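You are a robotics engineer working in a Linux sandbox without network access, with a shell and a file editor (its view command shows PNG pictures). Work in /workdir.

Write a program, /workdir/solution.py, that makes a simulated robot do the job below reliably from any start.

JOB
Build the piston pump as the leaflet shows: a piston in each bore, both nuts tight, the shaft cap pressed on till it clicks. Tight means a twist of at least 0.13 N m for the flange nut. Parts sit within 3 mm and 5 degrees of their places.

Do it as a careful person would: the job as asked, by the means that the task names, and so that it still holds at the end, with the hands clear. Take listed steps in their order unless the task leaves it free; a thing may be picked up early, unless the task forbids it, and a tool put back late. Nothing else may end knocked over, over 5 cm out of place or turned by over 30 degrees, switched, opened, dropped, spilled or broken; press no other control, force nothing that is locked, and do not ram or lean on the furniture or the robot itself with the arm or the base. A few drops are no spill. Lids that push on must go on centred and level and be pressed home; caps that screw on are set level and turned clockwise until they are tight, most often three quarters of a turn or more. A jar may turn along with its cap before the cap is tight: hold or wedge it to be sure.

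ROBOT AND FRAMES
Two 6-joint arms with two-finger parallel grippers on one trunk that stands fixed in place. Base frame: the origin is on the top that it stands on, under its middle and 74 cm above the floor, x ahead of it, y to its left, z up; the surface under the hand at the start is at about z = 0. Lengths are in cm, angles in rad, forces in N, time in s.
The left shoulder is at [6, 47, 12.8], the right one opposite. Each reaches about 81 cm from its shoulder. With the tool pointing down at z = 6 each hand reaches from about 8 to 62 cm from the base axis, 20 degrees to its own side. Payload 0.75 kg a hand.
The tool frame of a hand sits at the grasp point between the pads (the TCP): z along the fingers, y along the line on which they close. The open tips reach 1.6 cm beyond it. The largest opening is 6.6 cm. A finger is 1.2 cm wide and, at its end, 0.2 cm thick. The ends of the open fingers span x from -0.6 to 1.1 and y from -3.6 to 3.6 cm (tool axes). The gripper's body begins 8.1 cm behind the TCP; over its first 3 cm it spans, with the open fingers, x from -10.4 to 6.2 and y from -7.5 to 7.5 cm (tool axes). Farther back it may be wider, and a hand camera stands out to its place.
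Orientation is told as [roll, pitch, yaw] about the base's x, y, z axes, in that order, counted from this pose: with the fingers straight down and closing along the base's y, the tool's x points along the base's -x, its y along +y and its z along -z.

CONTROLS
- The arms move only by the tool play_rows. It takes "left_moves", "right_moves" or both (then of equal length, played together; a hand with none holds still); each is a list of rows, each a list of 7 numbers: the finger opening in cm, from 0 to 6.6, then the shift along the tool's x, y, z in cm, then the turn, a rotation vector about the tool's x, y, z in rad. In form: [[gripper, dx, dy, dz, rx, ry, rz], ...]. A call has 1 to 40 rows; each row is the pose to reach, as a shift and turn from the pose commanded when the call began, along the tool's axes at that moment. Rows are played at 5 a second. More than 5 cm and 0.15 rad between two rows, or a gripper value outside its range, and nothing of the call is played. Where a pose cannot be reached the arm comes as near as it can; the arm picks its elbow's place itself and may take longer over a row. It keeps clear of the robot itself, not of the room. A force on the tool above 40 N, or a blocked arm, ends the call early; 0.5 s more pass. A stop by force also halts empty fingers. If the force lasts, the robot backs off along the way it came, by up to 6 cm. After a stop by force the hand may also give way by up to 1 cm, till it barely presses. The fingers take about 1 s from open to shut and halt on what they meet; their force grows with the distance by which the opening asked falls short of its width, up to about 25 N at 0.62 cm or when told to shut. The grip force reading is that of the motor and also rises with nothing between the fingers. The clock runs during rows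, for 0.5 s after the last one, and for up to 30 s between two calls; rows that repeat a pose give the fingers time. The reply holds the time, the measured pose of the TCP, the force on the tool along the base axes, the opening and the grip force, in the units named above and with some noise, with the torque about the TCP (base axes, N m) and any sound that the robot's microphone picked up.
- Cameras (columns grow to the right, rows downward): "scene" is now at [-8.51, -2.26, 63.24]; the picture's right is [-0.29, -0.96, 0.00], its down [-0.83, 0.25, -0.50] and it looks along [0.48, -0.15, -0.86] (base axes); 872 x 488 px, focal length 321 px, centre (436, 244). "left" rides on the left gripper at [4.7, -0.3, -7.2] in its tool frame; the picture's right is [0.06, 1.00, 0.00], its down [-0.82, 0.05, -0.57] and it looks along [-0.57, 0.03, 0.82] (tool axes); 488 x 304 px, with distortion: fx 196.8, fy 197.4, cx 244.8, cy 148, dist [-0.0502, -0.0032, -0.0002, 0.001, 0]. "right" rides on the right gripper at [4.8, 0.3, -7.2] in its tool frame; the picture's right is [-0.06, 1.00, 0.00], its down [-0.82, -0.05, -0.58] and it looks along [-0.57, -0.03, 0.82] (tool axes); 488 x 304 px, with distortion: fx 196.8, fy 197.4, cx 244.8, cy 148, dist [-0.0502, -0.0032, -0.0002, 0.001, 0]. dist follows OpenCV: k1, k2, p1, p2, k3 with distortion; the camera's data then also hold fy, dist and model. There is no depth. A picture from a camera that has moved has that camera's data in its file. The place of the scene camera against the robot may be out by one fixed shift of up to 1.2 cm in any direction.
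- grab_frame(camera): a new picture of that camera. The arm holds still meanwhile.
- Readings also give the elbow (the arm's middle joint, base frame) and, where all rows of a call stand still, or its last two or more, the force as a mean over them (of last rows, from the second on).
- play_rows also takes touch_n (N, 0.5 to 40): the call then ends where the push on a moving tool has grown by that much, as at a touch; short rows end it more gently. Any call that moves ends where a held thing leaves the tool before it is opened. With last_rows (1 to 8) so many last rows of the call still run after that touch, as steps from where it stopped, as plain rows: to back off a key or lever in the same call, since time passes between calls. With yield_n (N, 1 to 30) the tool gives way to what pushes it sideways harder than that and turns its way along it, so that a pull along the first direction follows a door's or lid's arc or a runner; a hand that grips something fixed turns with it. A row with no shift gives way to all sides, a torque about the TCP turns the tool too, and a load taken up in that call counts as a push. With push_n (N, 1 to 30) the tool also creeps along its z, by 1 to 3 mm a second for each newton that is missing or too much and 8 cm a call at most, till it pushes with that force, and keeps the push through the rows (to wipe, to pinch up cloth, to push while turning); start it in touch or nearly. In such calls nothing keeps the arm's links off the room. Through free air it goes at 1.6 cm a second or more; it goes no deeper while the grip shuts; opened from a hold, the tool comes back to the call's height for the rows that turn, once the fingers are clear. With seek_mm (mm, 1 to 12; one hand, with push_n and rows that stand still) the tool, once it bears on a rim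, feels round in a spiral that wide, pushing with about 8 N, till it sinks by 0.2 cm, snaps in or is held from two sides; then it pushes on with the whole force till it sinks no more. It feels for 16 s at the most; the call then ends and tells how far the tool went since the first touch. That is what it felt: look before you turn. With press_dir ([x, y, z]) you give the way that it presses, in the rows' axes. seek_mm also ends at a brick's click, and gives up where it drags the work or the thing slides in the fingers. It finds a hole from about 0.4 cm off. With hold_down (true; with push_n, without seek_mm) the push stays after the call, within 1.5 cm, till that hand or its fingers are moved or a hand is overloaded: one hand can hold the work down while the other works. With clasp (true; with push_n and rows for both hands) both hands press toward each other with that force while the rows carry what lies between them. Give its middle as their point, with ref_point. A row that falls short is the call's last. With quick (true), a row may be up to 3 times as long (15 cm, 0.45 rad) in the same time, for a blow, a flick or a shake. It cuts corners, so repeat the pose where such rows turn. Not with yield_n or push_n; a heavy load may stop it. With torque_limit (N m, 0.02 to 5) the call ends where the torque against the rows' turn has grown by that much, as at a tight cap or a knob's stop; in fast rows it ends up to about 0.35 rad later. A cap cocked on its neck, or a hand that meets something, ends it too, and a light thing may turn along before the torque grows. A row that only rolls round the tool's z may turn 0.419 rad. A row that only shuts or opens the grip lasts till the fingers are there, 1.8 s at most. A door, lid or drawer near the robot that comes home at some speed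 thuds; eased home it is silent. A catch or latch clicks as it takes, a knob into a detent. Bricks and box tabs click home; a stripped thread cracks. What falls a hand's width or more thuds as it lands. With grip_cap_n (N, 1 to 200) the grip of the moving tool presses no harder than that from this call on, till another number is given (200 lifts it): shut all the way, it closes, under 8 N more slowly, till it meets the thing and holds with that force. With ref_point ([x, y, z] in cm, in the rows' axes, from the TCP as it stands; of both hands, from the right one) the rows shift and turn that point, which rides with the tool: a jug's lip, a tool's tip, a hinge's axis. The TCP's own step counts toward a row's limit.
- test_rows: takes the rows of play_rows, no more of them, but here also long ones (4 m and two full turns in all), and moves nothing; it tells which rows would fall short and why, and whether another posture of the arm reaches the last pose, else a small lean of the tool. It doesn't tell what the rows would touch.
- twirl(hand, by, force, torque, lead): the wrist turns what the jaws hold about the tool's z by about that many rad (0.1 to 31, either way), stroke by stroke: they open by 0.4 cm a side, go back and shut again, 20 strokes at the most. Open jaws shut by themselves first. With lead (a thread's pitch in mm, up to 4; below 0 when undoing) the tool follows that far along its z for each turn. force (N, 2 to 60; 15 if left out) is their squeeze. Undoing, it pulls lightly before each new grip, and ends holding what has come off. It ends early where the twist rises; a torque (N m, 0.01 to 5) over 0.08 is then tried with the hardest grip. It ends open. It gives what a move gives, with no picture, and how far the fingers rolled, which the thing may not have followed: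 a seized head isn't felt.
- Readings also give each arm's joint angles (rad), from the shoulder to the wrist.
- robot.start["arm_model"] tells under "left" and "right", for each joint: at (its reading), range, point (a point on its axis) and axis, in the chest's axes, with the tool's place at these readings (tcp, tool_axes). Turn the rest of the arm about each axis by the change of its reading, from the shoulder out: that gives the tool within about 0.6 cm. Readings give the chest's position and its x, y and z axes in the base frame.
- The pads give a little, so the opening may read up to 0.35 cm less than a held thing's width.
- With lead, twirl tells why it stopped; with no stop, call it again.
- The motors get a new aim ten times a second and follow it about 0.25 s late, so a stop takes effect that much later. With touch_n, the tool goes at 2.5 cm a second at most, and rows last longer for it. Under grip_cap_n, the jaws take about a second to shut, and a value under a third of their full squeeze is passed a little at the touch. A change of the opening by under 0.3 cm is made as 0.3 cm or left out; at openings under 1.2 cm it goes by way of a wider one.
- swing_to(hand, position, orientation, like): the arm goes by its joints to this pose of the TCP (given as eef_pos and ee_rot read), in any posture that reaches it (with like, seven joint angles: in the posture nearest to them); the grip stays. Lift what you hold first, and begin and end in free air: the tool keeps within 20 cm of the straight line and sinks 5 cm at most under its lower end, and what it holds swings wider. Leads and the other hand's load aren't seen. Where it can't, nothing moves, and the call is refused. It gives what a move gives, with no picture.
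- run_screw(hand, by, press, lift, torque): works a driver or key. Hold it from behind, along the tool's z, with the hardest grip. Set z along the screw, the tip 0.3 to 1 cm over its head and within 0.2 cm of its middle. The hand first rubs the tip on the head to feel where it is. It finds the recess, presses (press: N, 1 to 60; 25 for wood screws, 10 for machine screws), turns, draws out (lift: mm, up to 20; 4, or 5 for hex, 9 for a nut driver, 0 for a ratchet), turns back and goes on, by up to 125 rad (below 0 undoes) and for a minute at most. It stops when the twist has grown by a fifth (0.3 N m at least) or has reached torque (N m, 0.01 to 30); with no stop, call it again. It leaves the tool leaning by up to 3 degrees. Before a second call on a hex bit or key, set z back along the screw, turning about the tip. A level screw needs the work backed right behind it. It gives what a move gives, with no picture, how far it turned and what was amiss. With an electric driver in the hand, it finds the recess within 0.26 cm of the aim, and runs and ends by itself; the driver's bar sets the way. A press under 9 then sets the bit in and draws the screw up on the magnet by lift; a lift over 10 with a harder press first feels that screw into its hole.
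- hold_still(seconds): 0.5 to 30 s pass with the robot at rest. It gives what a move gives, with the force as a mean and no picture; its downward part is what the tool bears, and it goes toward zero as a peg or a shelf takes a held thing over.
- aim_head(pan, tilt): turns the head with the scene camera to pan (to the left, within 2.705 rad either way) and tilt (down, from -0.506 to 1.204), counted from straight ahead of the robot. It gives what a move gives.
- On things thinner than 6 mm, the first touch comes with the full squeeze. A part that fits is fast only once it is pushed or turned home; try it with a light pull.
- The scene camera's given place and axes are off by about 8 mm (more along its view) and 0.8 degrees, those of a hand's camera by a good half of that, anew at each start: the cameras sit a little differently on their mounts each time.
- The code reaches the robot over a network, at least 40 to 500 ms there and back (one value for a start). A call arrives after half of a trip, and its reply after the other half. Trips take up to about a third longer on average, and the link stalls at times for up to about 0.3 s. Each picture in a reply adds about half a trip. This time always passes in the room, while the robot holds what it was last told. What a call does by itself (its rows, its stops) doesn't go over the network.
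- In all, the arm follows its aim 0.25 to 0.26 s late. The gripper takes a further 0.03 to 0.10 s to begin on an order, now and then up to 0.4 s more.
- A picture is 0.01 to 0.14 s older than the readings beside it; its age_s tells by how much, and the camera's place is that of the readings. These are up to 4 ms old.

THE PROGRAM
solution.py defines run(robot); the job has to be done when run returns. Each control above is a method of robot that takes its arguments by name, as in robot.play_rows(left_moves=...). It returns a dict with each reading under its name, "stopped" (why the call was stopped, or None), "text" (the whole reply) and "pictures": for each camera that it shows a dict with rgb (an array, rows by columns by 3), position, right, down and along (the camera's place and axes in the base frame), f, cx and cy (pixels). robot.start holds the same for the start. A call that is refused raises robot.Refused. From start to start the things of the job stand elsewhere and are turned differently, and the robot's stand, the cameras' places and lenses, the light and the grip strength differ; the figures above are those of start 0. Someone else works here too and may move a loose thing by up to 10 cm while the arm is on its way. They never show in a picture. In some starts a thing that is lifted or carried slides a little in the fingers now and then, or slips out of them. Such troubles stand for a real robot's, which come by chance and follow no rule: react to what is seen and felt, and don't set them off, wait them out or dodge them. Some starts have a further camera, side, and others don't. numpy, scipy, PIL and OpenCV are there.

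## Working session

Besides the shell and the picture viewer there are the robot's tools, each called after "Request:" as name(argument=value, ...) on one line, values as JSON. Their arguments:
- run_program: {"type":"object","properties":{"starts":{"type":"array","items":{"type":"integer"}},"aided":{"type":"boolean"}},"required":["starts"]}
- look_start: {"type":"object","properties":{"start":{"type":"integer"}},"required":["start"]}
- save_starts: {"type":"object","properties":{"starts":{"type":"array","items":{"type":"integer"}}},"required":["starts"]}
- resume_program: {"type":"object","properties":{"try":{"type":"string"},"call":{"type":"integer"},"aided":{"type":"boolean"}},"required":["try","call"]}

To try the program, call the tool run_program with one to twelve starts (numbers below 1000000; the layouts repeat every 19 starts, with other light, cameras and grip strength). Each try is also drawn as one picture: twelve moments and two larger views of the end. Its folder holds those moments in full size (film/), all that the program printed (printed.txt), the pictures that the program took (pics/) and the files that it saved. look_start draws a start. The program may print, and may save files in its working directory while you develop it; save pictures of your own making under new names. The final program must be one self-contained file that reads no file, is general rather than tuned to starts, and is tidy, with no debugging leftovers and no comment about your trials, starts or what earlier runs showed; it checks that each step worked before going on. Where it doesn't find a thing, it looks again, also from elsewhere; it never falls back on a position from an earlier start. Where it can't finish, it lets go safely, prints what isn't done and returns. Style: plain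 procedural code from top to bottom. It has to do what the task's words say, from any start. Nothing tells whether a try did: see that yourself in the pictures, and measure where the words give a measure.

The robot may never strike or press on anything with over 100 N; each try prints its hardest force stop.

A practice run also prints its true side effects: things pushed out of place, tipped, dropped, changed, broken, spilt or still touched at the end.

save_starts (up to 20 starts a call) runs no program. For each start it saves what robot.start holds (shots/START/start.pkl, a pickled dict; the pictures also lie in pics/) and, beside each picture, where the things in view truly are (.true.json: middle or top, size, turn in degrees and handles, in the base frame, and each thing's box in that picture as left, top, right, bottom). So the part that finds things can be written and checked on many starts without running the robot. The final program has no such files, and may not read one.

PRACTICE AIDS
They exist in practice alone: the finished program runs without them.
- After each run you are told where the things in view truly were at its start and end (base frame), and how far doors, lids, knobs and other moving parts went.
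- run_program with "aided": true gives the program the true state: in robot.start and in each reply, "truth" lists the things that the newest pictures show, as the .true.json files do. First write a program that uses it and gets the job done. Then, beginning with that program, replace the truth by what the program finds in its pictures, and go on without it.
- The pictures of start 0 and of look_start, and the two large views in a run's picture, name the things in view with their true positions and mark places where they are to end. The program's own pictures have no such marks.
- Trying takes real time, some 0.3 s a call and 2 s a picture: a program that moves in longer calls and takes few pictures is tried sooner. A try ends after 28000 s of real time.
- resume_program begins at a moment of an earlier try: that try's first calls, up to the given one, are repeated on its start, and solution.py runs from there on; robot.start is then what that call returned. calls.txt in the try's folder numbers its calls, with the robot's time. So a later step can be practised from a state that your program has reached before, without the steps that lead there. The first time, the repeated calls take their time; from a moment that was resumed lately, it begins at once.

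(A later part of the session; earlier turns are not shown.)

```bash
    clear = 1.3 if is_lying(pose_of(name)) else part.height - part.pinch + part.depth
    arm['opening'] = part.opening
    travel(hand, above(max(clear + 3.2, SAFE_HEIGHT - moved(above(0), TIP)[2])))
    check_place(hand, name)
    use_trim(hand, 'take', BODIES[name]['parent'] or name)
    dive(hand, above(clear + 1.0), TIP)
    check_place(hand, name)
    line_up(hand, above(0.08), TIP, 0.11, max(2.2, clear + 1))
    set_grip(hand, 0)
    if abs(arm['width'] + 0.1 - part.width) > 0.3:
        raise Mishap(name)
    held = inv(pose_of(hand)) @ pose_of(name)
    place_body(name, hand, frame((0, -moved(held, np.array([0, 0, part.pinch]))[1], 0)) @ held, np.zeros(6))
    arm['held'] = name
    STATE['stock'].discard(name)
    slide(hand, raised(pose_of(hand), 4.0), 1.0)
    check_hold(name, 1)


def aim(name, seat, height):
    """The tool's pose that holds a part this high over its seat, in line with what guides it there."""
    pose = raised(seat_pose(seat), height)
    if seat.carrier == 'barrel' and on_pump('shaft'):
        shaft = pose_of('shaft')
        pose[:2, 3] = (shaft[:3, 3] + shaft[:3, 2] * min(10.8, pose[2, 3] - shaft[2, 3]))[:2]
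    elif seat.carrier == 'barrel' and kind_of(name) == 'piston':
        holes = moved(pose_of('retainer'), np.array([(*polar(BORE_CIRCLE, k * TURN / 7), 0.4) for k in range(7)]))
        pose[:2, 3] += 0.7 * (holes[norm(holes - pose[:3, 3], axis=1).argmin()] - pose[:3, 3])[:2]
    return pose @ inv(BODIES[name]['pose'])


def foot_of(name):
    return BODIES[name]['pose'][:3, 3]


def retainer_tilt(name):
    """The retainer rocks on its collar under the lightest touch, so its tilt tells when a piston bears on it."""
    view, cov = look(BODIES[name]['parent']), STATE['cov'].copy()
    x, y = relative(name, 'retainer')[0][:2, 3]
    pivot = upright(yaw=np.arctan2(y, x)) @ upright(1.49)
    loosen('retainer', (0.04, 0.04, 0.005, 0.02, 0.1, 0.03), pivot)
    found = best_fit(view, 'retainer')
    STATE['cov'] = cov
    if found['merit'] < 0.4:
        return 1.0
    return twist(inv(relative('retainer', view['camera'])[0] @ pivot) @ found['pose'] @ pivot)[4]


def stand_piston(name, seat):
    """Sets a piston's foot into the mouth of its hole. The arm's own creep does the last millimetres."""
    hand, goal = BODIES[name]['parent'], aim(name, seat, 0)
    outward = np.array([*polar(0.2, bearing_from(hand, goal[:3, 3])), 1])
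    line_up(hand, frame(0.3 * outward) @ goal, foot_of(name), 0.055)
    for _ in range(10):
        height = -miss(hand, goal, foot_of(name))[2]
        if height < -0.06 or height < 0.14 and retainer_tilt(name) > 0.03:
            break
        wait(np.clip((height - 0.1) * 20, 1, 4))


def insert(name, seat):
    """Lines a part up over the first rim on its way, dives through it and goes on down to the seat."""
    hand = BODIES[name]['parent']
    overshoot = 3.2 if kind_of(name) in TIGHT_FITS and seat.carrier == 'barrel' else 1.2
    for attempt in range(4):
        offset = frame((*polar(0.09 * np.sqrt(attempt), 2.4 * attempt), 0))
        line_up(hand, offset @ aim(name, seat, seat.gate + 0.3), foot_of(name), 0.07 if seat.gate else 0.3)
        dive(hand, offset @ aim(name, seat, max(seat.gate - 0.6, 0.05)), foot_of(name), learn=False)
        if off_seat(name, seat)[2, 3] > 0.2:
            push_down(hand, aim(name, seat, 0.1), foot_of(name), overshoot)
        check_hold(name, 0.5)
        if off_seat(name, seat)[2, 3] < 0.35 and lean_of(off_seat(name, seat)) < 0.15:
            return
        slide(hand, aim(name, seat, seat.gate + 0.8), 1.0)
        if not ARMS[hand]['in step']:
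            get_in_step(hand)
        loosen_pump()
        check_hold(name, 1, seat)
    raise Stuck(f'the {name} does not go on')


def let_go(hand, opening, rise):
    ARMS[hand]['held'] = None
    set_grip(hand, opening)
    slide(hand, raised(pose_of(hand), rise), 1.0)


def headroom(name, seat):
    """How high over its seat a part has to come in: the housing passes over the whole shaft."""
    return 12.4 if name == 'housing' and seat.carrier else seat.gate


def put(name, seat):
    hand, entry = BODIES[name]['parent'], headroom(name, seat)
    travel(hand, aim(name, seat, entry + 3.0))
    check_hold(name, 0.25, seat)
    use_trim(hand, 'put', kind_of(name), seat.carrier)
    dive(hand, aim(name, seat, entry + 0.9), foot_of(name))
    check_hold(name, 0 if kind_of(name) == 'piston' else 0.25, seat)
    if entry > seat.gate:
        lower(hand, aim(name, seat, seat.gate + 1.0), 0.6)
        check_hold(name, 0.25, seat)
    if kind_of(name) == 'piston' and seat.gate < 0.5:
        stand_piston(name, seat)
    else:
        insert(name, seat)
    doubt = IN_PLACE * PLAY.get(kind_of(name), 1) if seat.carrier else (0.3, 0.3, 0.02, 0.002, 0.002, 0.05)
    place_body(name, seat.carrier, seat.pose, doubt)
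    part = part_of(name)
    let_go(hand, part.opening, max(3.0, part.height - part.pinch + 3, entry + 1.5 if seat.gate > 4.5 else 0))
    loosen_pump()
    view = look(hand)
    if seat.carrier:
        fit(view, 'base' if on_pump(name) else seat.carrier, 0.5)
    if not track(view, name, ASKEW):
        raise Mishap(name)
    refit_round(view, seat)


def carry(name, seat):
    """Takes a part to a seat with one hand, if one can reach both. Tells whether it could."""
    cost, hand, grip, goal = plan_move(name, resting_pose(name), seat_pose(seat), headroom(name, seat) + 2.6)
    if cost < np.inf:
        take(name, hand, grip)
        put(name, seat._replace(pose=inv(levelled(pose_of(seat.carrier))) @ goal))
    return cost < np.inf


def free_spots(name):
    """Places on the table with room round them, those that are nearest to both arms first."""
    solids = obstacles([name])[1:]
    spots = [spot for spot in grid(np.arange(14, 51, 4), np.arange(-32, 33, 4), (0,))
             if clearance(spot + grid((-4, 0, 4), (-4, 0, 4), (1, 5)), solids) > 2]
    return [upright(*spot) for spot in sorted(spots, key=lambda spot: max(range_from(hand, spot) for hand in HANDS))]


def hand_over(name, seat):
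    """Sets a part down on the table, at the place from which it is taken on to its seat most easily."""
    ways = []
    for spot in free_spots(name)[:40]:
        cost = plan_move(name, spot, seat_pose(seat), headroom(name, seat) + 2.6)[0]
        cost += plan_move(name, resting_pose(name), spot, 2.6)[0] if cost < np.inf else 0
        ways += [(cost, spot)] if cost < np.inf else []
        if len(ways) == 6:
            break
    if not ways:
        raise Stuck(f'the {name} is out of reach')
    carry(name, Seat(None, min(ways, key=lambda way: way[0])[1], 0))


def recover(name):
    """Gets the hand clear after a mishap, and forgets the thing that it happened to."""
    hand = STATE['busy']
    lose(name)
    let_go(hand, max(ARMS[hand]['opening'], min(OPEN, ARMS[hand]['width'] + 1.2)), 4.0)
    loosen_pump()


def is_seated(name, seat):
    off = off_seat(name, seat)
    return on_pump(name) and norm(off[:2, 3]) < 0.4 and off[2, 3] < 0.3 and lean_of(off) < (0.25 if kind_of(name) == 'piston' else 0.09)


def install(name, seat):
    """Brings a part to its seat, from wherever it is or gets to."""
    for _ in range(10):
        try:
            if name not in BODIES:
                find(name)
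            if is_seated(name, seat):
                return
            if is_lying(pose_of(name)):
                rack = rack_of(name)
                if rack not in BODIES or not carry(name, Seat(rack, frame(RACKS[rack][name]), 1.8 if rack == 'piston rack' else 2.8)):
                    raise Stuck(f'the {name} lies out of reach')
            elif not carry(name, seat):
                hand_over(name, seat)
        except Mishap as mishap:
            recover(mishap.args[0])
    raise Stuck(f'the {name} does not stay in place')


E
cat > src/h_special.py <<'E'
# ---------------------------------------------------------------- pistons, nuts and cap

PISTON_HOME = 1.1
THREAD = 0.9
STROKE = TURN / 6
DROP_PER_STROKE = 0.025
TIGHT = 0.21
ROLL = np.eye(6)[5]


def easiest(choices, rise, opening, without):
    """Of several lists of tool poses, the one that is easiest for one of the hands, with that hand."""
    solids, points = obstacles(without), hull_points(opening)
    costs = [(max(awkwardness(hand, tool, rise, points, solids) for tool in tools) + 4 * lean_of(tools[0] @ POINTING_DOWN)
              + 0.5 * (hand != STATE['busy']), hand, tools) for hand in HANDS for tools in choices]
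    cost, hand, tools = min(costs, key=lambda choice: choice[0])
    if cost == np.inf:
        raise Stuck(f'the {without[0]} is out of reach')
    return hand, tools


def top_of(name):
    return moved(pose_of(name), np.array([0, 0, part_of(name).height]))


def press(names, level, check):
    """Presses one or two parts down with the fingertips until their tops are at this level over the base."""
    tops = np.array([top_of(name) for name in names])
    across = tops[-1] - tops[0]
    headings = np.arctan2(across[1], across[0]) + TURN / 4 + np.arange(0, TURN, TURN / (2 if len(names) == 2 else 16))
    opening = max(0.3, norm(across) - 0.25)
    hand, (tool,) = easiest([[tool_pose(tops.mean(0) + (0, 0, 0.3), heading, tilt) @ frame(-TIP)] for heading in headings
                             for tilt in TILTS], 3.0, opening, names)
    tips = TIP + (0.4 * (lean_of(tool @ POINTING_DOWN) > 0.1), 0, 0.1)

    def over(points, height):
        pose = tool.copy()
        pose[:3, 3] = (*points.mean(0)[:2], points[:, 2].max() + height) - tool[:3, :3] @ tips
        return pose
    ARMS[hand]['opening'] = opening
    travel(hand, over(tops, 3.2))
    use_trim(hand, 'press', kind_of(names[0]))
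    dive(hand, over(tops, 1.2), tips)
    check(look(hand))
    line_up(hand, over(np.array([top_of(name) for name in names]), 0.4), tips, 0.1)
    homes = np.array([moved(levelled(pose_of(name)), np.zeros(3)) if kind_of(name) == 'piston' else top_of(name) for name in names])
    homes[:, 2] = pose_of('base')[2, 3] + level
    left = push_down(hand, over(homes, 0), tips, 3.4)
    slide(hand, raised(pose_of(hand), 3.0), 1.0)
    loosen_pump()
    return left


def bore(number, height):
    return upright(*polar(BORE_CIRCLE, number * TURN / 7), height)


def check_bores(view, pistons):
    """Sees how high each of these pistons stands in its bore."""
    refit_round(view, Seat('barrel', None, 0))
    for name, number in pistons.items():
        results = []
        for height in (PISTON_HOME, 2.0, 3.0, 4.0, 5.05):
            doubt = IN_PLACE * (1, 1, 8, 1, 1, 0.1) if height < 4.5 else IN_PLACE * PLAY['piston']
            place_body(name, 'barrel', bore(number, height), doubt)
            results.append((best_fit(view, name)['merit'], height, doubt))
        _, height, doubt = max(results, key=lambda result: result[0])
        place_body(name, 'barrel', bore(number, height), doubt)
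        if not fit(view, name, 0.48):
            raise Mishap(name)


def fit_pistons(numbers):
    """The pistons are a push fit, and the loose retainer tips if one is pushed into it alone. So the first two are
    stood on opposite holes and pressed in together; they then hold the retainer for the others."""
    pistons = {f'piston {number + 1}': number for number in numbers}
    height = 5.1 if len(numbers) == 2 else 2.9
    for _ in range(5):
        for name, number in pistons.items():
            if not on_pump(name):
                install(name, Seat('barrel', bore(number, height), 5.4 - height))
        try:
            press(list(pistons), 4.6 + PISTON_HOME + 4.7, lambda view: check_bores(view, pistons))
            check_bores(look(STATE['busy']), pistons)
        except Mishap as mishap:
            recover(mishap.args[0])
            continue
        if all(BODIES[name]['pose'][2, 3] < PISTON_HOME + 0.3 for name in pistons):
            return
    raise Stuck('a piston does not go home')


def is_tight(hand, end):
    """Turns on in small steps until the twist stays high, or the nut's corners begin to force the jaws apart."""
    arm, twists, width = ARMS[hand], [0, 0], part_of('nut').width
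    while arm['command'][5] < end + 0.3:
        reply = send(hand, [arm['command'] + 0.03 * ROLL] * 2)
        twists.append(abs(np.dot(reply[hand + '_wrist_torque'], pose_of(hand)[:3, 2])))
        width = min(width, arm['width'])
        if min(twists[-3:]) > TIGHT or arm['width'] > width + 0.045:
            return np.mean(twists[-3:]) > 0.16
        if len(twists) > 6 and np.mean(twists[-4:]) < 0.09:
            break
    return False


def run_nut(name, hand, first, angle):
    """Screws the gripped nut down by rolling the wrist to and fro, and tells whether it got tight."""
    arm, tips = ARMS[hand], TIP * (0, 0, 1)
    lag = np.array([0, 0, -0.2])

    def stroke_start():
        q = motor_angles(hand, frame(lag) @ raised(pose_of('base') @ first, BODIES[name]['pose'][2, 3]))
        return q + (leads(hand, q)[1] + arm['trim']['angles']) * (1 - ROLL)
    start = stroke_start()
    send(hand, [start + angle * ROLL])
    for _ in range(45):
        low = BODIES[name]['pose'][2, 3] < 5.4
        angles = np.linspace(angle, STROKE, 2 + int((STROKE - angle) / (0.1 if low else 0.22)))[1:]
        reply = send(hand, [start + turned * ROLL for turned in angles], torque_limit=0.13)
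        if reply['stopped'] and is_tight(hand, start[5] + STROKE):
            return True
        if reply['stopped'] or abs(arm['width'] + 0.05 - part_of(name).width) > 0.2:
            return False
        BODIES[name]['pose'][2, 3] = max(5.2, BODIES[name]['pose'][2, 3] - DROP_PER_STROKE)
        lag = np.clip(lag + 0.4 * miss(hand, raised(pose_of('base') @ first, BODIES[name]['pose'][2, 3]), tips), -0.7, 0.7)
        end, start, angle = arm['command'], stroke_start(), 0
        send(hand, [end, start + STROKE * ROLL, start, start, start], [2.6] * 6)
    return False


def check_nut(hand, name):
    view = look(hand)
    refit_round(view, Seat('base', None, 0))
    loosen(name, (0.03, 0.03, 0.03, 0.005, 0.005, 0.25))
    if not track(view, name, (0.05, 0.05, 0.4, 0.02, 0.02, 0.2)):
        raise Mishap(name)


def tighten(name, side):
    """The fingers have room for a sixth of a turn only, facing the housing and leaning a little away from it."""
    first = tool_pose((side * STUD, 0, 0.4), np.pi * (side > 0), 0.08) @ frame(-TIP * (0, 0, 1), (0, 0, -STROKE / 2))

    def above(height, angle):
        return raised(pose_of('base') @ first, BODIES[name]['pose'][2, 3] + height) @ upright(yaw=angle)
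    hand, _ = easiest([[above(0, 0), above(0, STROKE)]], 4.0, 2.6, [name])
    ARMS[hand]['opening'] = 2.8
    travel(hand, above(4.0, STROKE / 2))
    check_nut(hand, name)
    angle = (-yaw_of(BODIES[name]['pose']) + 0.08) % STROKE - 0.08
    use_trim(hand, 'turn', name)
    dive(hand, above(1.8, angle), TIP)
    line_up(hand, above(0.05, angle), TIP, 0.12)
    set_grip(hand, 0)
    tight = run_nut(name, hand, first, angle)
    BODIES[name]['pose'] = upright(side * STUD, 0, BODIES[name]['pose'][2, 3], yaw_of(relative(hand, 'base')[0]) + STROKE / 2)
    let_go(hand, 2.8, 3.5)
    check_nut(hand, name)
    return tight and BODIES[name]['pose'][2, 3] < 5.6


def fit_nut(name, side):
    for _ in range(6):
        if not on_pump(name):
            install(name, Seat('base', upright(side * STUD, 0, 5.2 + THREAD), 7.0 - 5.2 - THREAD))
        try:
            if tighten(name, side):
                return
        except Mishap as mishap:
            recover(mishap.args[0])
    raise Stuck(f'{name} does not get tight')


def fit_cap():
    clicks = STATE['clicks']
    install('cap', Seat('barrel', upright(z=CAP_HEIGHT), 11.8 - CAP_HEIGHT))
    for _ in range(3):
        if STATE['clicks'] > clicks:
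            return
        press(['cap'], 4.6 + CAP_HEIGHT + 1.0, lambda view: track(view, 'cap', ASKEW))
    if STATE['clicks'] == clicks:
        raise Stuck('the cap does not click')


CAP_HEIGHT = 10.6
E
cat > src/i_main.py <<'E'


# ---------------------------------------------------------------- the job

def nearer_stud():
    """The side of the base whose stud is nearer to the nuts."""
    return 1 if 'nut 1' not in BODIES or relative('nut 1', 'base')[0][0, 3] > 0 else -1


def fit_nuts():
    side = nearer_stud()
    fit_nut('nut 1', side)
    fit_nut('nut 2', -side)


STEPS = [
    ('valve plate', install, 'valve plate', Seat('base', upright(z=4.0), 1.6)),
    ('barrel', install, 'barrel', Seat('base', upright(z=4.6), 1.0)),
    ('collar', install, 'collar', Seat('barrel', upright(z=4.0), 1.0)),
    ('retainer', install, 'retainer', Seat('barrel', upright(z=4.9), 0.5)),
    *[(f'piston in bore {numbers[0] + 1}', fit_pistons, numbers) for numbers in ((0, 3), (5,), (1,), (4,), (6,), (2,))],
    ('shaft', install, 'shaft', Seat('barrel', upright(z=1.0), 4.4)),
    ('thrust plate', install, 'thrust plate', Seat('barrel', upright(z=5.85), 5.95)),
    ('bearing', install, 'bearing', Seat('barrel', upright(z=6.4), 5.4)),
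    ('housing', install, 'housing', Seat('base', upright(z=4.0), 7.0)),
    ('nuts', fit_nuts),
    ('cap', fit_cap),
]
E
cat > harness.py <<'E'


# ---- dev harness
import pickle as _pk, time as _time, traceback as _tb, types as _ty
np.set_printoptions(precision=2,suppress=True,linewidth=220)
_LOG=[]; _OFFSET=[0]; _OUT=[]; _V=[1]; _VIEW=[]; _CK={}; _EV=[]
def _N(): return len(_LOG)-1+_OFFSET[0]
def _p(*a): _OUT.append(' '.join(str(x) for x in a))
def _ev(*a): _p('!!',*a); _EV.append('%d '%_N()+' '.join(str(x) for x in a))
def _wrap(robot):
    w=_ty.SimpleNamespace(start=robot.start,Refused=robot.Refused); _LOG.append(('start',{},robot.start))
    def mk(n):
        def f(**kw):
            _flush()
            try: r=getattr(robot,n)(**kw)
            except robot.Refused as e:
                _LOG.append((n,kw,str(e))); _ev('REFUSED',n,e); raise
            _LOG.append((n,kw,r)); STATE['reply']=r if 't' in r else STATE.get('reply')
            if r.get('stopped'): (_p if 'torque' in r['stopped'] else _ev)('STOPPED',_N(),r['stopped'][:90])
            for l in r.get('text','').split('\n'):
                if any(k in l for k in ('ound','heard','short','could not','click')): _ev('TEXT',l[:100])
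            return r
        return f
    for n in('play_rows','test_rows','grab_frame','twirl','swing_to','hold_still','aim_head'): setattr(w,n,mk(n))
    return w
def _dump(): return _pk.dumps((ARMS,BODIES,{k:v for k,v in STATE.items() if k not in('robot','views','reply')}))
def _t(): return (STATE.get('reply') or {}).get('t')
def ck(tag):
    _CK[tag]=(_N(),_dump()); _p('== checkpoint',tag,'call',_N(),'t',_t(),'cpu %.0f'%_time.process_time())
def restore(robot,blob):
    a,b,s=_pk.loads(blob); ARMS.update(a); BODIES.update(b); STATE.update(s); STATE['robot']=robot
    for k,v in dict(clicks=0,last_seen={},stock={n for n in BODIES if BODIES[n]['parent'] in RACKS}).items(): STATE.setdefault(k,v)
    for h,a in ARMS.items():
        a.setdefault('in step',True)
        q=joints_for(h,read_tool(robot.start,h))
        if np.abs(q-a['q']).max()>0.012: _ev('DESYNC',h,q-a['q']); a['command']=a['command']+q-a['q']; a['q']=q; a['in step']=False
def steps(first=0,last=99):
    for k,(label,action,*args) in enumerate(STEPS):
        if first<=k<=last: _p('STEP',k,label); STATE['label']=label; action(*args); ck('s%d'%k)
def run(robot):
    try: main(_wrap(robot)); _ev('END OK')
    except Exception as e: _ev('EXC',STATE.get('label'),repr(e),[(f.name,f.lineno) for f in _tb.extract_tb(e.__traceback__) if f.name[0]!='_' and f.name not in('f','run','main','w')][-5:])
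    finally:
        _flush(); ck('end'); _pk.dump(_LOG,open('log.pkl','wb')); _pk.dump(_CK,open('ck.pkl','wb')); open('trace.txt','w').write('\n'.join(_OUT)+'\n')
        print('\n'.join(e[:230] for e in _EV[-7:]))
def _debug():
    g=globals()
    def hook(name,after=None,before=None):
        fn=g[name]
        def w(*a,**k):
            pre=before(*a,**k) if before else None
            r=fn(*a,**k)
            if after: after(r,pre,*a,**k)
            return r
        g[name]=w
    def rad(hand,goal,pt): return (about_z(bearing_from(hand,goal[:3,3])).T@-miss(hand,goal,pt)*10).round(1)
    def bf(f,p0,view,name,search=None):
        if 'pose' in f: _p('    fit %-12s %.2f/%.2f'%(name,f['merit'],f['share']),twist(inv(p0)@f['pose']))
        if _VIEW and _VIEW[0] is view: _VIEW[2].append(name)
    hook('best_fit',bf,lambda view,name,search=None:relative(name,view['camera'])[0])
    hook('dive',lambda r,_,hand,goal,pt,*a,**k:_p('    dive',_N(),rad(hand,goal,pt),'rot',(twist(goal@inv(pose_of(hand)))[3:]*1e3).round(0),'n',ARMS[hand]['trim']['dives'],'trim',(ARMS[hand]['trim']['angles']*1e3).round(0)))
    def lk(v,_,hand): _VIEW[:]=[v,_N(),[]]; _p('  look',_N(),hand)
    hook('look',lk)
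    hook('set_grip',lambda r,_,hand,o:_p('  grip',_N(),o,'-> width',r[hand+'_width'],'force',r[hand+'_grasp_force']))
    hook('travel',lambda r,_,hand,tool:_p('  travel',_N(),hand,tool[:3,3],'miss',miss(hand,tool,TIP),'t',_t()))
    hook('lower',lambda r,_,hand,goal,s:_p('    lower',_N(),pose_of(hand)[:3,3],'lag',rad(hand,goal,TIP),r[hand+'_force']))
    hook('push_down',lambda r,_,hand,goal,pt,o:_p('  pushed',_N(),'left %.2f'%r,rad(hand,goal,pt)))
    hook('take',None,lambda name,hand,grip:_p('TAKE',name,hand,'tilt %.2f'%np.arccos(-grip[2,2]),pose_of(name)[:3,3]))
    hook('put',lambda r,_,name,seat:_p('  rests',name,twist(off_seat(name,seat))),lambda name,seat:_p('PUT',name,seat.carrier,twist(seat.pose)))
    hook('check_hold',lambda r,_,name,*a:_p('  hold',r,twist(POINTING_DOWN@BODIES[name]['pose'])))
    hook('retainer_tilt',lambda r,_,name:_p('    tilt %.3f'%r))
    hook('press',lambda r,_,*a:_p('  pressed %.2f'%r),lambda names,*a:_p('PRESS',names))
    hook('check_bores',lambda r,_,view,ps:_p('  bores',[twist(BODIES[n]['pose']) for n in ps],twist(BODIES['retainer']['pose'])))
    hook('check_nut',lambda r,_,hand,name:_p('  nut',twist(BODIES[name]['pose'])))
    hook('recover',None,lambda name:(_ev('MISHAP',name,[f.name for f in _tb.extract_tb(__import__('sys').exc_info()[2]) if f.name not in('w','f')][-3:],pose_of(name)[:3,3] if name in BODIES else ''),ck('mishap%d'%_N())))
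    hook('lose',None,lambda name:_p('  LOSE',name))
    hook('find',lambda r,_,name:_ev('FOUND',name,BODIES[name]['parent'],twist(pose_of(name))))
    hook('hand_over',None,lambda name,seat:_p('HAND OVER',name))
    hook('tighten',lambda r,_,*a:_p('  TIGHT',r))
    def sd(r,_,hand,cmds,openings=(),**o):
        import sys
        if sys._getframe(2).f_code.co_name in('run_nut','is_tight') and not len(openings): _p('    S',_N(),pose_of(hand)[:3,3],'q6 %.3f'%ARMS[hand]['q'][5],((ARMS[hand]['command']-ARMS[hand]['q'])*1000).round().astype(int),r[hand+'_wrist_torque'][2],r[hand+'_force'],r[hand+'_width'],r['t'])
    hook('send',sd)
def _flush():
    if _V and _VIEW:
        view,n,names=_VIEW; _VIEW.clear(); S=2
        im=cv2.resize(np.clip(view['image'],0,255).astype(np.uint8),None,fx=S,fy=S,interpolation=cv2.INTER_CUBIC)[...,::-1].copy()
        col=((255,0,255),(0,255,255),(0,255,0),(0,0,255),(255,255,0))
        for k,nm in enumerate(dict.fromkeys(names)):
            if nm not in BODIES: continue
            e,_=visible_edges(view,nm)
            for u in project(view,moved(inv(pose_of(view['camera']))@pose_of(nm),e[:,:3])): cv2.circle(im,tuple(np.round(((u+.5)*S-.5)*16).astype(int).tolist()),12,col[k%5],-1,cv2.LINE_AA,4)
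        cv2.imwrite('o%03d.jpg'%n,im,[1,88])
_debug()
E
cat > p3.py <<'E'
def main(robot):
    restore(robot,BLOB)
    steps(14)
E
python3 res.py 042 'housing' p3.py; python3 -m pyflakes ../solution.py 2>&1 | head; df -h /workdir | tail -1
```

```text
try 042_start0 call 553
python3.13: No module named pyflakes
/dev/vda        252G  3.2G   78G   4% /
```

```bash
cd /workdir/dev; ls; wc -l src/*.py harness.py; cat p3.py; cat harness.py
```

```text
V0.pkl
V1.pkl
V2.pkl
V3.pkl
crop.py
f1.py
f2.py
harness.py
kin.py
lib.py
mc.py
mk.sh
mont.py
o1.py
o2.py
o3.py
o4.py
o5.py
o6.py
o7.py
off.py
p.json
p1.py
p10.py
p11.py
p12.py
p13.py
p14.py
p15.py
p16.py
p17.py
p18.py
p19.py
p2.py
p20.py
p3.py
p4.py
p5.py
p6.py
p7.py
p8.py
p9.py
r1.py
r2.py
r3.py
r4.py
r5.py
r6.py
r7.py
replay.py
res.py
src
src_v1
src_v2
src_v3
src_v4
t1.py
t10.py
t11.py
t2.py
t20.py
t3.py
t4.py
t5.py
t6.py
x1.py
x2.py
x3.py
x4.py
xlib.py
  223 src/a_geometry.py
  299 src/b_arm.py
  217 src/c_vision.py
  188 src/d_find.py
  240 src/e_plan.py
  142 src/f_search.py
  251 src/g_work.py
  185 src/h_special.py
   28 src/i_main.py
   94 harness.py
 1867 total
def main(robot):
    restore(robot,BLOB)
    steps(14)


# ---- dev harness
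import pickle as _pk, time as _time, traceback as _tb, types as _ty
np.set_printoptions(precision=2,suppress=True,linewidth=220)
_LOG=[]; _OFFSET=[0]; _OUT=[]; _V=[1]; _VIEW=[]; _CK={}; _EV=[]
def _N(): return len(_LOG)-1+_OFFSET[0]
def _p(*a): _OUT.append(' '.join(str(x) for x in a))
def _ev(*a): _p('!!',*a); _EV.append('%d '%_N()+' '.join(str(x) for x in a))
def _wrap(robot):
    w=_ty.SimpleNamespace(start=robot.start,Refused=robot.Refused); _LOG.append(('start',{},robot.start))
    def mk(n):
        def f(**kw):
            _flush()
            try: r=getattr(robot,n)(**kw)
            except robot.Refused as e:
                _LOG.append((n,kw,str(e))); _ev('REFUSED',n,e); raise
            _LOG.append((n,kw,r)); STATE['reply']=r if 't' in r else STATE.get('reply')
            if r.get('stopped'): (_p if 'torque' in r['stopped'] else _ev)('STOPPED',_N(),r['stopped'][:90])
            for l in r.get('text','').split('\n'):
                if any(k in l for k in ('ound','heard','short','could not','click')): _ev('TEXT',l[:100])
            return r
        return f
    for n in('play_rows','test_rows','grab_frame','twirl','swing_to','hold_still','aim_head'): setattr(w,n,mk(n))
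    return w
def _dump(): return _pk.dumps((ARMS,BODIES,{k:v for k,v in STATE.items() if k not in('robot','views','reply')}))
def _t(): return (STATE.get('reply') or {}).get('t')
def ck(tag):
    _CK[tag]=(_N(),_dump()); _p('== checkpoint',tag,'call',_N(),'t',_t(),'cpu %.0f'%_time.process_time())
def restore(robot,blob):
    a,b,s=_pk.loads(blob); ARMS.update(a); BODIES.update(b); STATE.update(s); STATE['robot']=robot
    for k,v in dict(clicks=0,last_seen={},stock={n for n in BODIES if BODIES[n]['parent'] in RACKS}).items(): STATE.setdefault(k,v)
    for h,a in ARMS.items():
        a.setdefault('in step',True)
        q=joints_for(h,read_tool(robot.start,h))
        if np.abs(q-a['q']).max()>0.012: _ev('DESYNC',h,q-a['q']); a['command']=a['command']+q-a['q']; a['q']=q; a['in step']=False
def steps(first=0,last=99):
    for k,(label,action,*args) in enumerate(STEPS):
        if first<=k<=last: _p('STEP',k,label); STATE['label']=label; action(*args); ck('s%d'%k)
def run(robot):
    try: main(_wrap(robot)); _ev('END OK')
    except Exception as e: _ev('EXC',STATE.get('label'),repr(e),[(f.name,f.lineno) for f in _tb.extract_tb(e.__traceback__) if f.name[0]!='_' and f.name not in('f','run','main','w')][-5:])
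    finally:
        _flush(); ck('end'); _pk.dump(_LOG,open('log.pkl','wb')); _pk.dump(_CK,open('ck.pkl','wb')); open('trace.txt','w').write('\n'.join(_OUT)+'\n')
        print('\n'.join(e[:230] for e in _EV[-7:]))
def _debug():
    g=globals()
    def hook(name,after=None,before=None):
        fn=g[name]
        def w(*a,**k):
            pre=before(*a,**k) if before else None
            r=fn(*a,**k)
            if after: after(r,pre,*a,**k)
            return r
        g[name]=w
    def rad(hand,goal,pt): return (about_z(bearing_from(hand,goal[:3,3])).T@-miss(hand,goal,pt)*10).round(1)
    def bf(f,p0,view,name,search=None):
        if 'pose' in f: _p('    fit %-12s %.2f/%.2f'%(name,f['merit'],f['share']),twist(inv(p0)@f['pose']))
        if _VIEW and _VIEW[0] is view: _VIEW[2].append(name)
    hook('best_fit',bf,lambda view,name,search=None:relative(name,view['camera'])[0])
    hook('dive',lambda r,_,hand,goal,pt,*a,**k:_p('    dive',_N(),rad(hand,goal,pt),'rot',(twist(goal@inv(pose_of(hand)))[3:]*1e3).round(0),'n',ARMS[hand]['trim']['dives'],'trim',(ARMS[hand]['trim']['angles']*1e3).round(0)))
    def lk(v,_,hand): _VIEW[:]=[v,_N(),[]]; _p('  look',_N(),hand)
    hook('look',lk)
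    hook('set_grip',lambda r,_,hand,o:_p('  grip',_N(),o,'-> width',r[hand+'_width'],'force',r[hand+'_grasp_force']))
    hook('travel',lambda r,_,hand,tool:_p('  travel',_N(),hand,tool[:3,3],'miss',miss(hand,tool,TIP),'t',_t()))
    hook('lower',lambda r,_,hand,goal,s:_p('    lower',_N(),pose_of(hand)[:3,3],'lag',rad(hand,goal,TIP),r[hand+'_force']))
    hook('push_down',lambda r,_,hand,goal,pt,o:_p('  pushed',_N(),'left %.2f'%r,rad(hand,goal,pt)))
    hook('take',None,lambda name,hand,grip:_p('TAKE',name,hand,'tilt %.2f'%np.arccos(-grip[2,2]),pose_of(name)[:3,3]))
    hook('put',lambda r,_,name,seat:_p('  rests',name,twist(off_seat(name,seat))),lambda name,seat:_p('PUT',name,seat.carrier,twist(seat.pose)))
    hook('check_hold',lambda r,_,name,*a:_p('  hold',r,twist(POINTING_DOWN@BODIES[name]['pose'])))
    hook('retainer_tilt',lambda r,_,name:_p('    tilt %.3f'%r))
    hook('press',lambda r,_,*a:_p('  pressed %.2f'%r),lambda names,*a:_p('PRESS',names))
    hook('check_bores',lambda r,_,view,ps:_p('  bores',[twist(BODIES[n]['pose']) for n in ps],twist(BODIES['retainer']['pose'])))
    hook('check_nut',lambda r,_,hand,name:_p('  nut',twist(BODIES[name]['pose'])))
    hook('recover',None,lambda name:(_ev('MISHAP',name,[f.name for f in _tb.extract_tb(__import__('sys').exc_info()[2]) if f.name not in('w','f')][-3:],pose_of(name)[:3,3] if name in BODIES else ''),ck('mishap%d'%_N())))
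    hook('lose',None,lambda name:_p('  LOSE',name))
    hook('find',lambda r,_,name:_ev('FOUND',name,BODIES[name]['parent'],twist(pose_of(name))))
    hook('hand_over',None,lambda name,seat:_p('HAND OVER',name))
    hook('tighten',lambda r,_,*a:_p('  TIGHT',r))
    def sd(r,_,hand,cmds,openings=(),**o):
        import sys
        if sys._getframe(2).f_code.co_name in('run_nut','is_tight') and not len(openings): _p('    S',_N(),pose_of(hand)[:3,3],'q6 %.3f'%ARMS[hand]['q'][5],((ARMS[hand]['command']-ARMS[hand]['q'])*1000).round().astype(int),r[hand+'_wrist_torque'][2],r[hand+'_force'],r[hand+'_width'],r['t'])
    hook('send',sd)
def _flush():
    if _V and _VIEW:
        view,n,names=_VIEW; _VIEW.clear(); S=2
        im=cv2.resize(np.clip(view['image'],0,255).astype(np.uint8),None,fx=S,fy=S,interpolation=cv2.INTER_CUBIC)[...,::-1].copy()
        col=((255,0,255),(0,255,255),(0,255,0),(0,0,255),(255,255,0))
        for k,nm in enumerate(dict.fromkeys(names)):
            if nm not in BODIES: continue
            e,_=visible_edges(view,nm)
            for u in project(view,moved(inv(pose_of(view['camera']))@pose_of(nm),e[:,:3])): cv2.circle(im,tuple(np.round(((u+.5)*S-.5)*16).astype(int).tolist()),12,col[k%5],-1,cv2.LINE_AA,4)
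        cv2.imwrite('o%03d.jpg'%n,im,[1,88])
_debug()
```

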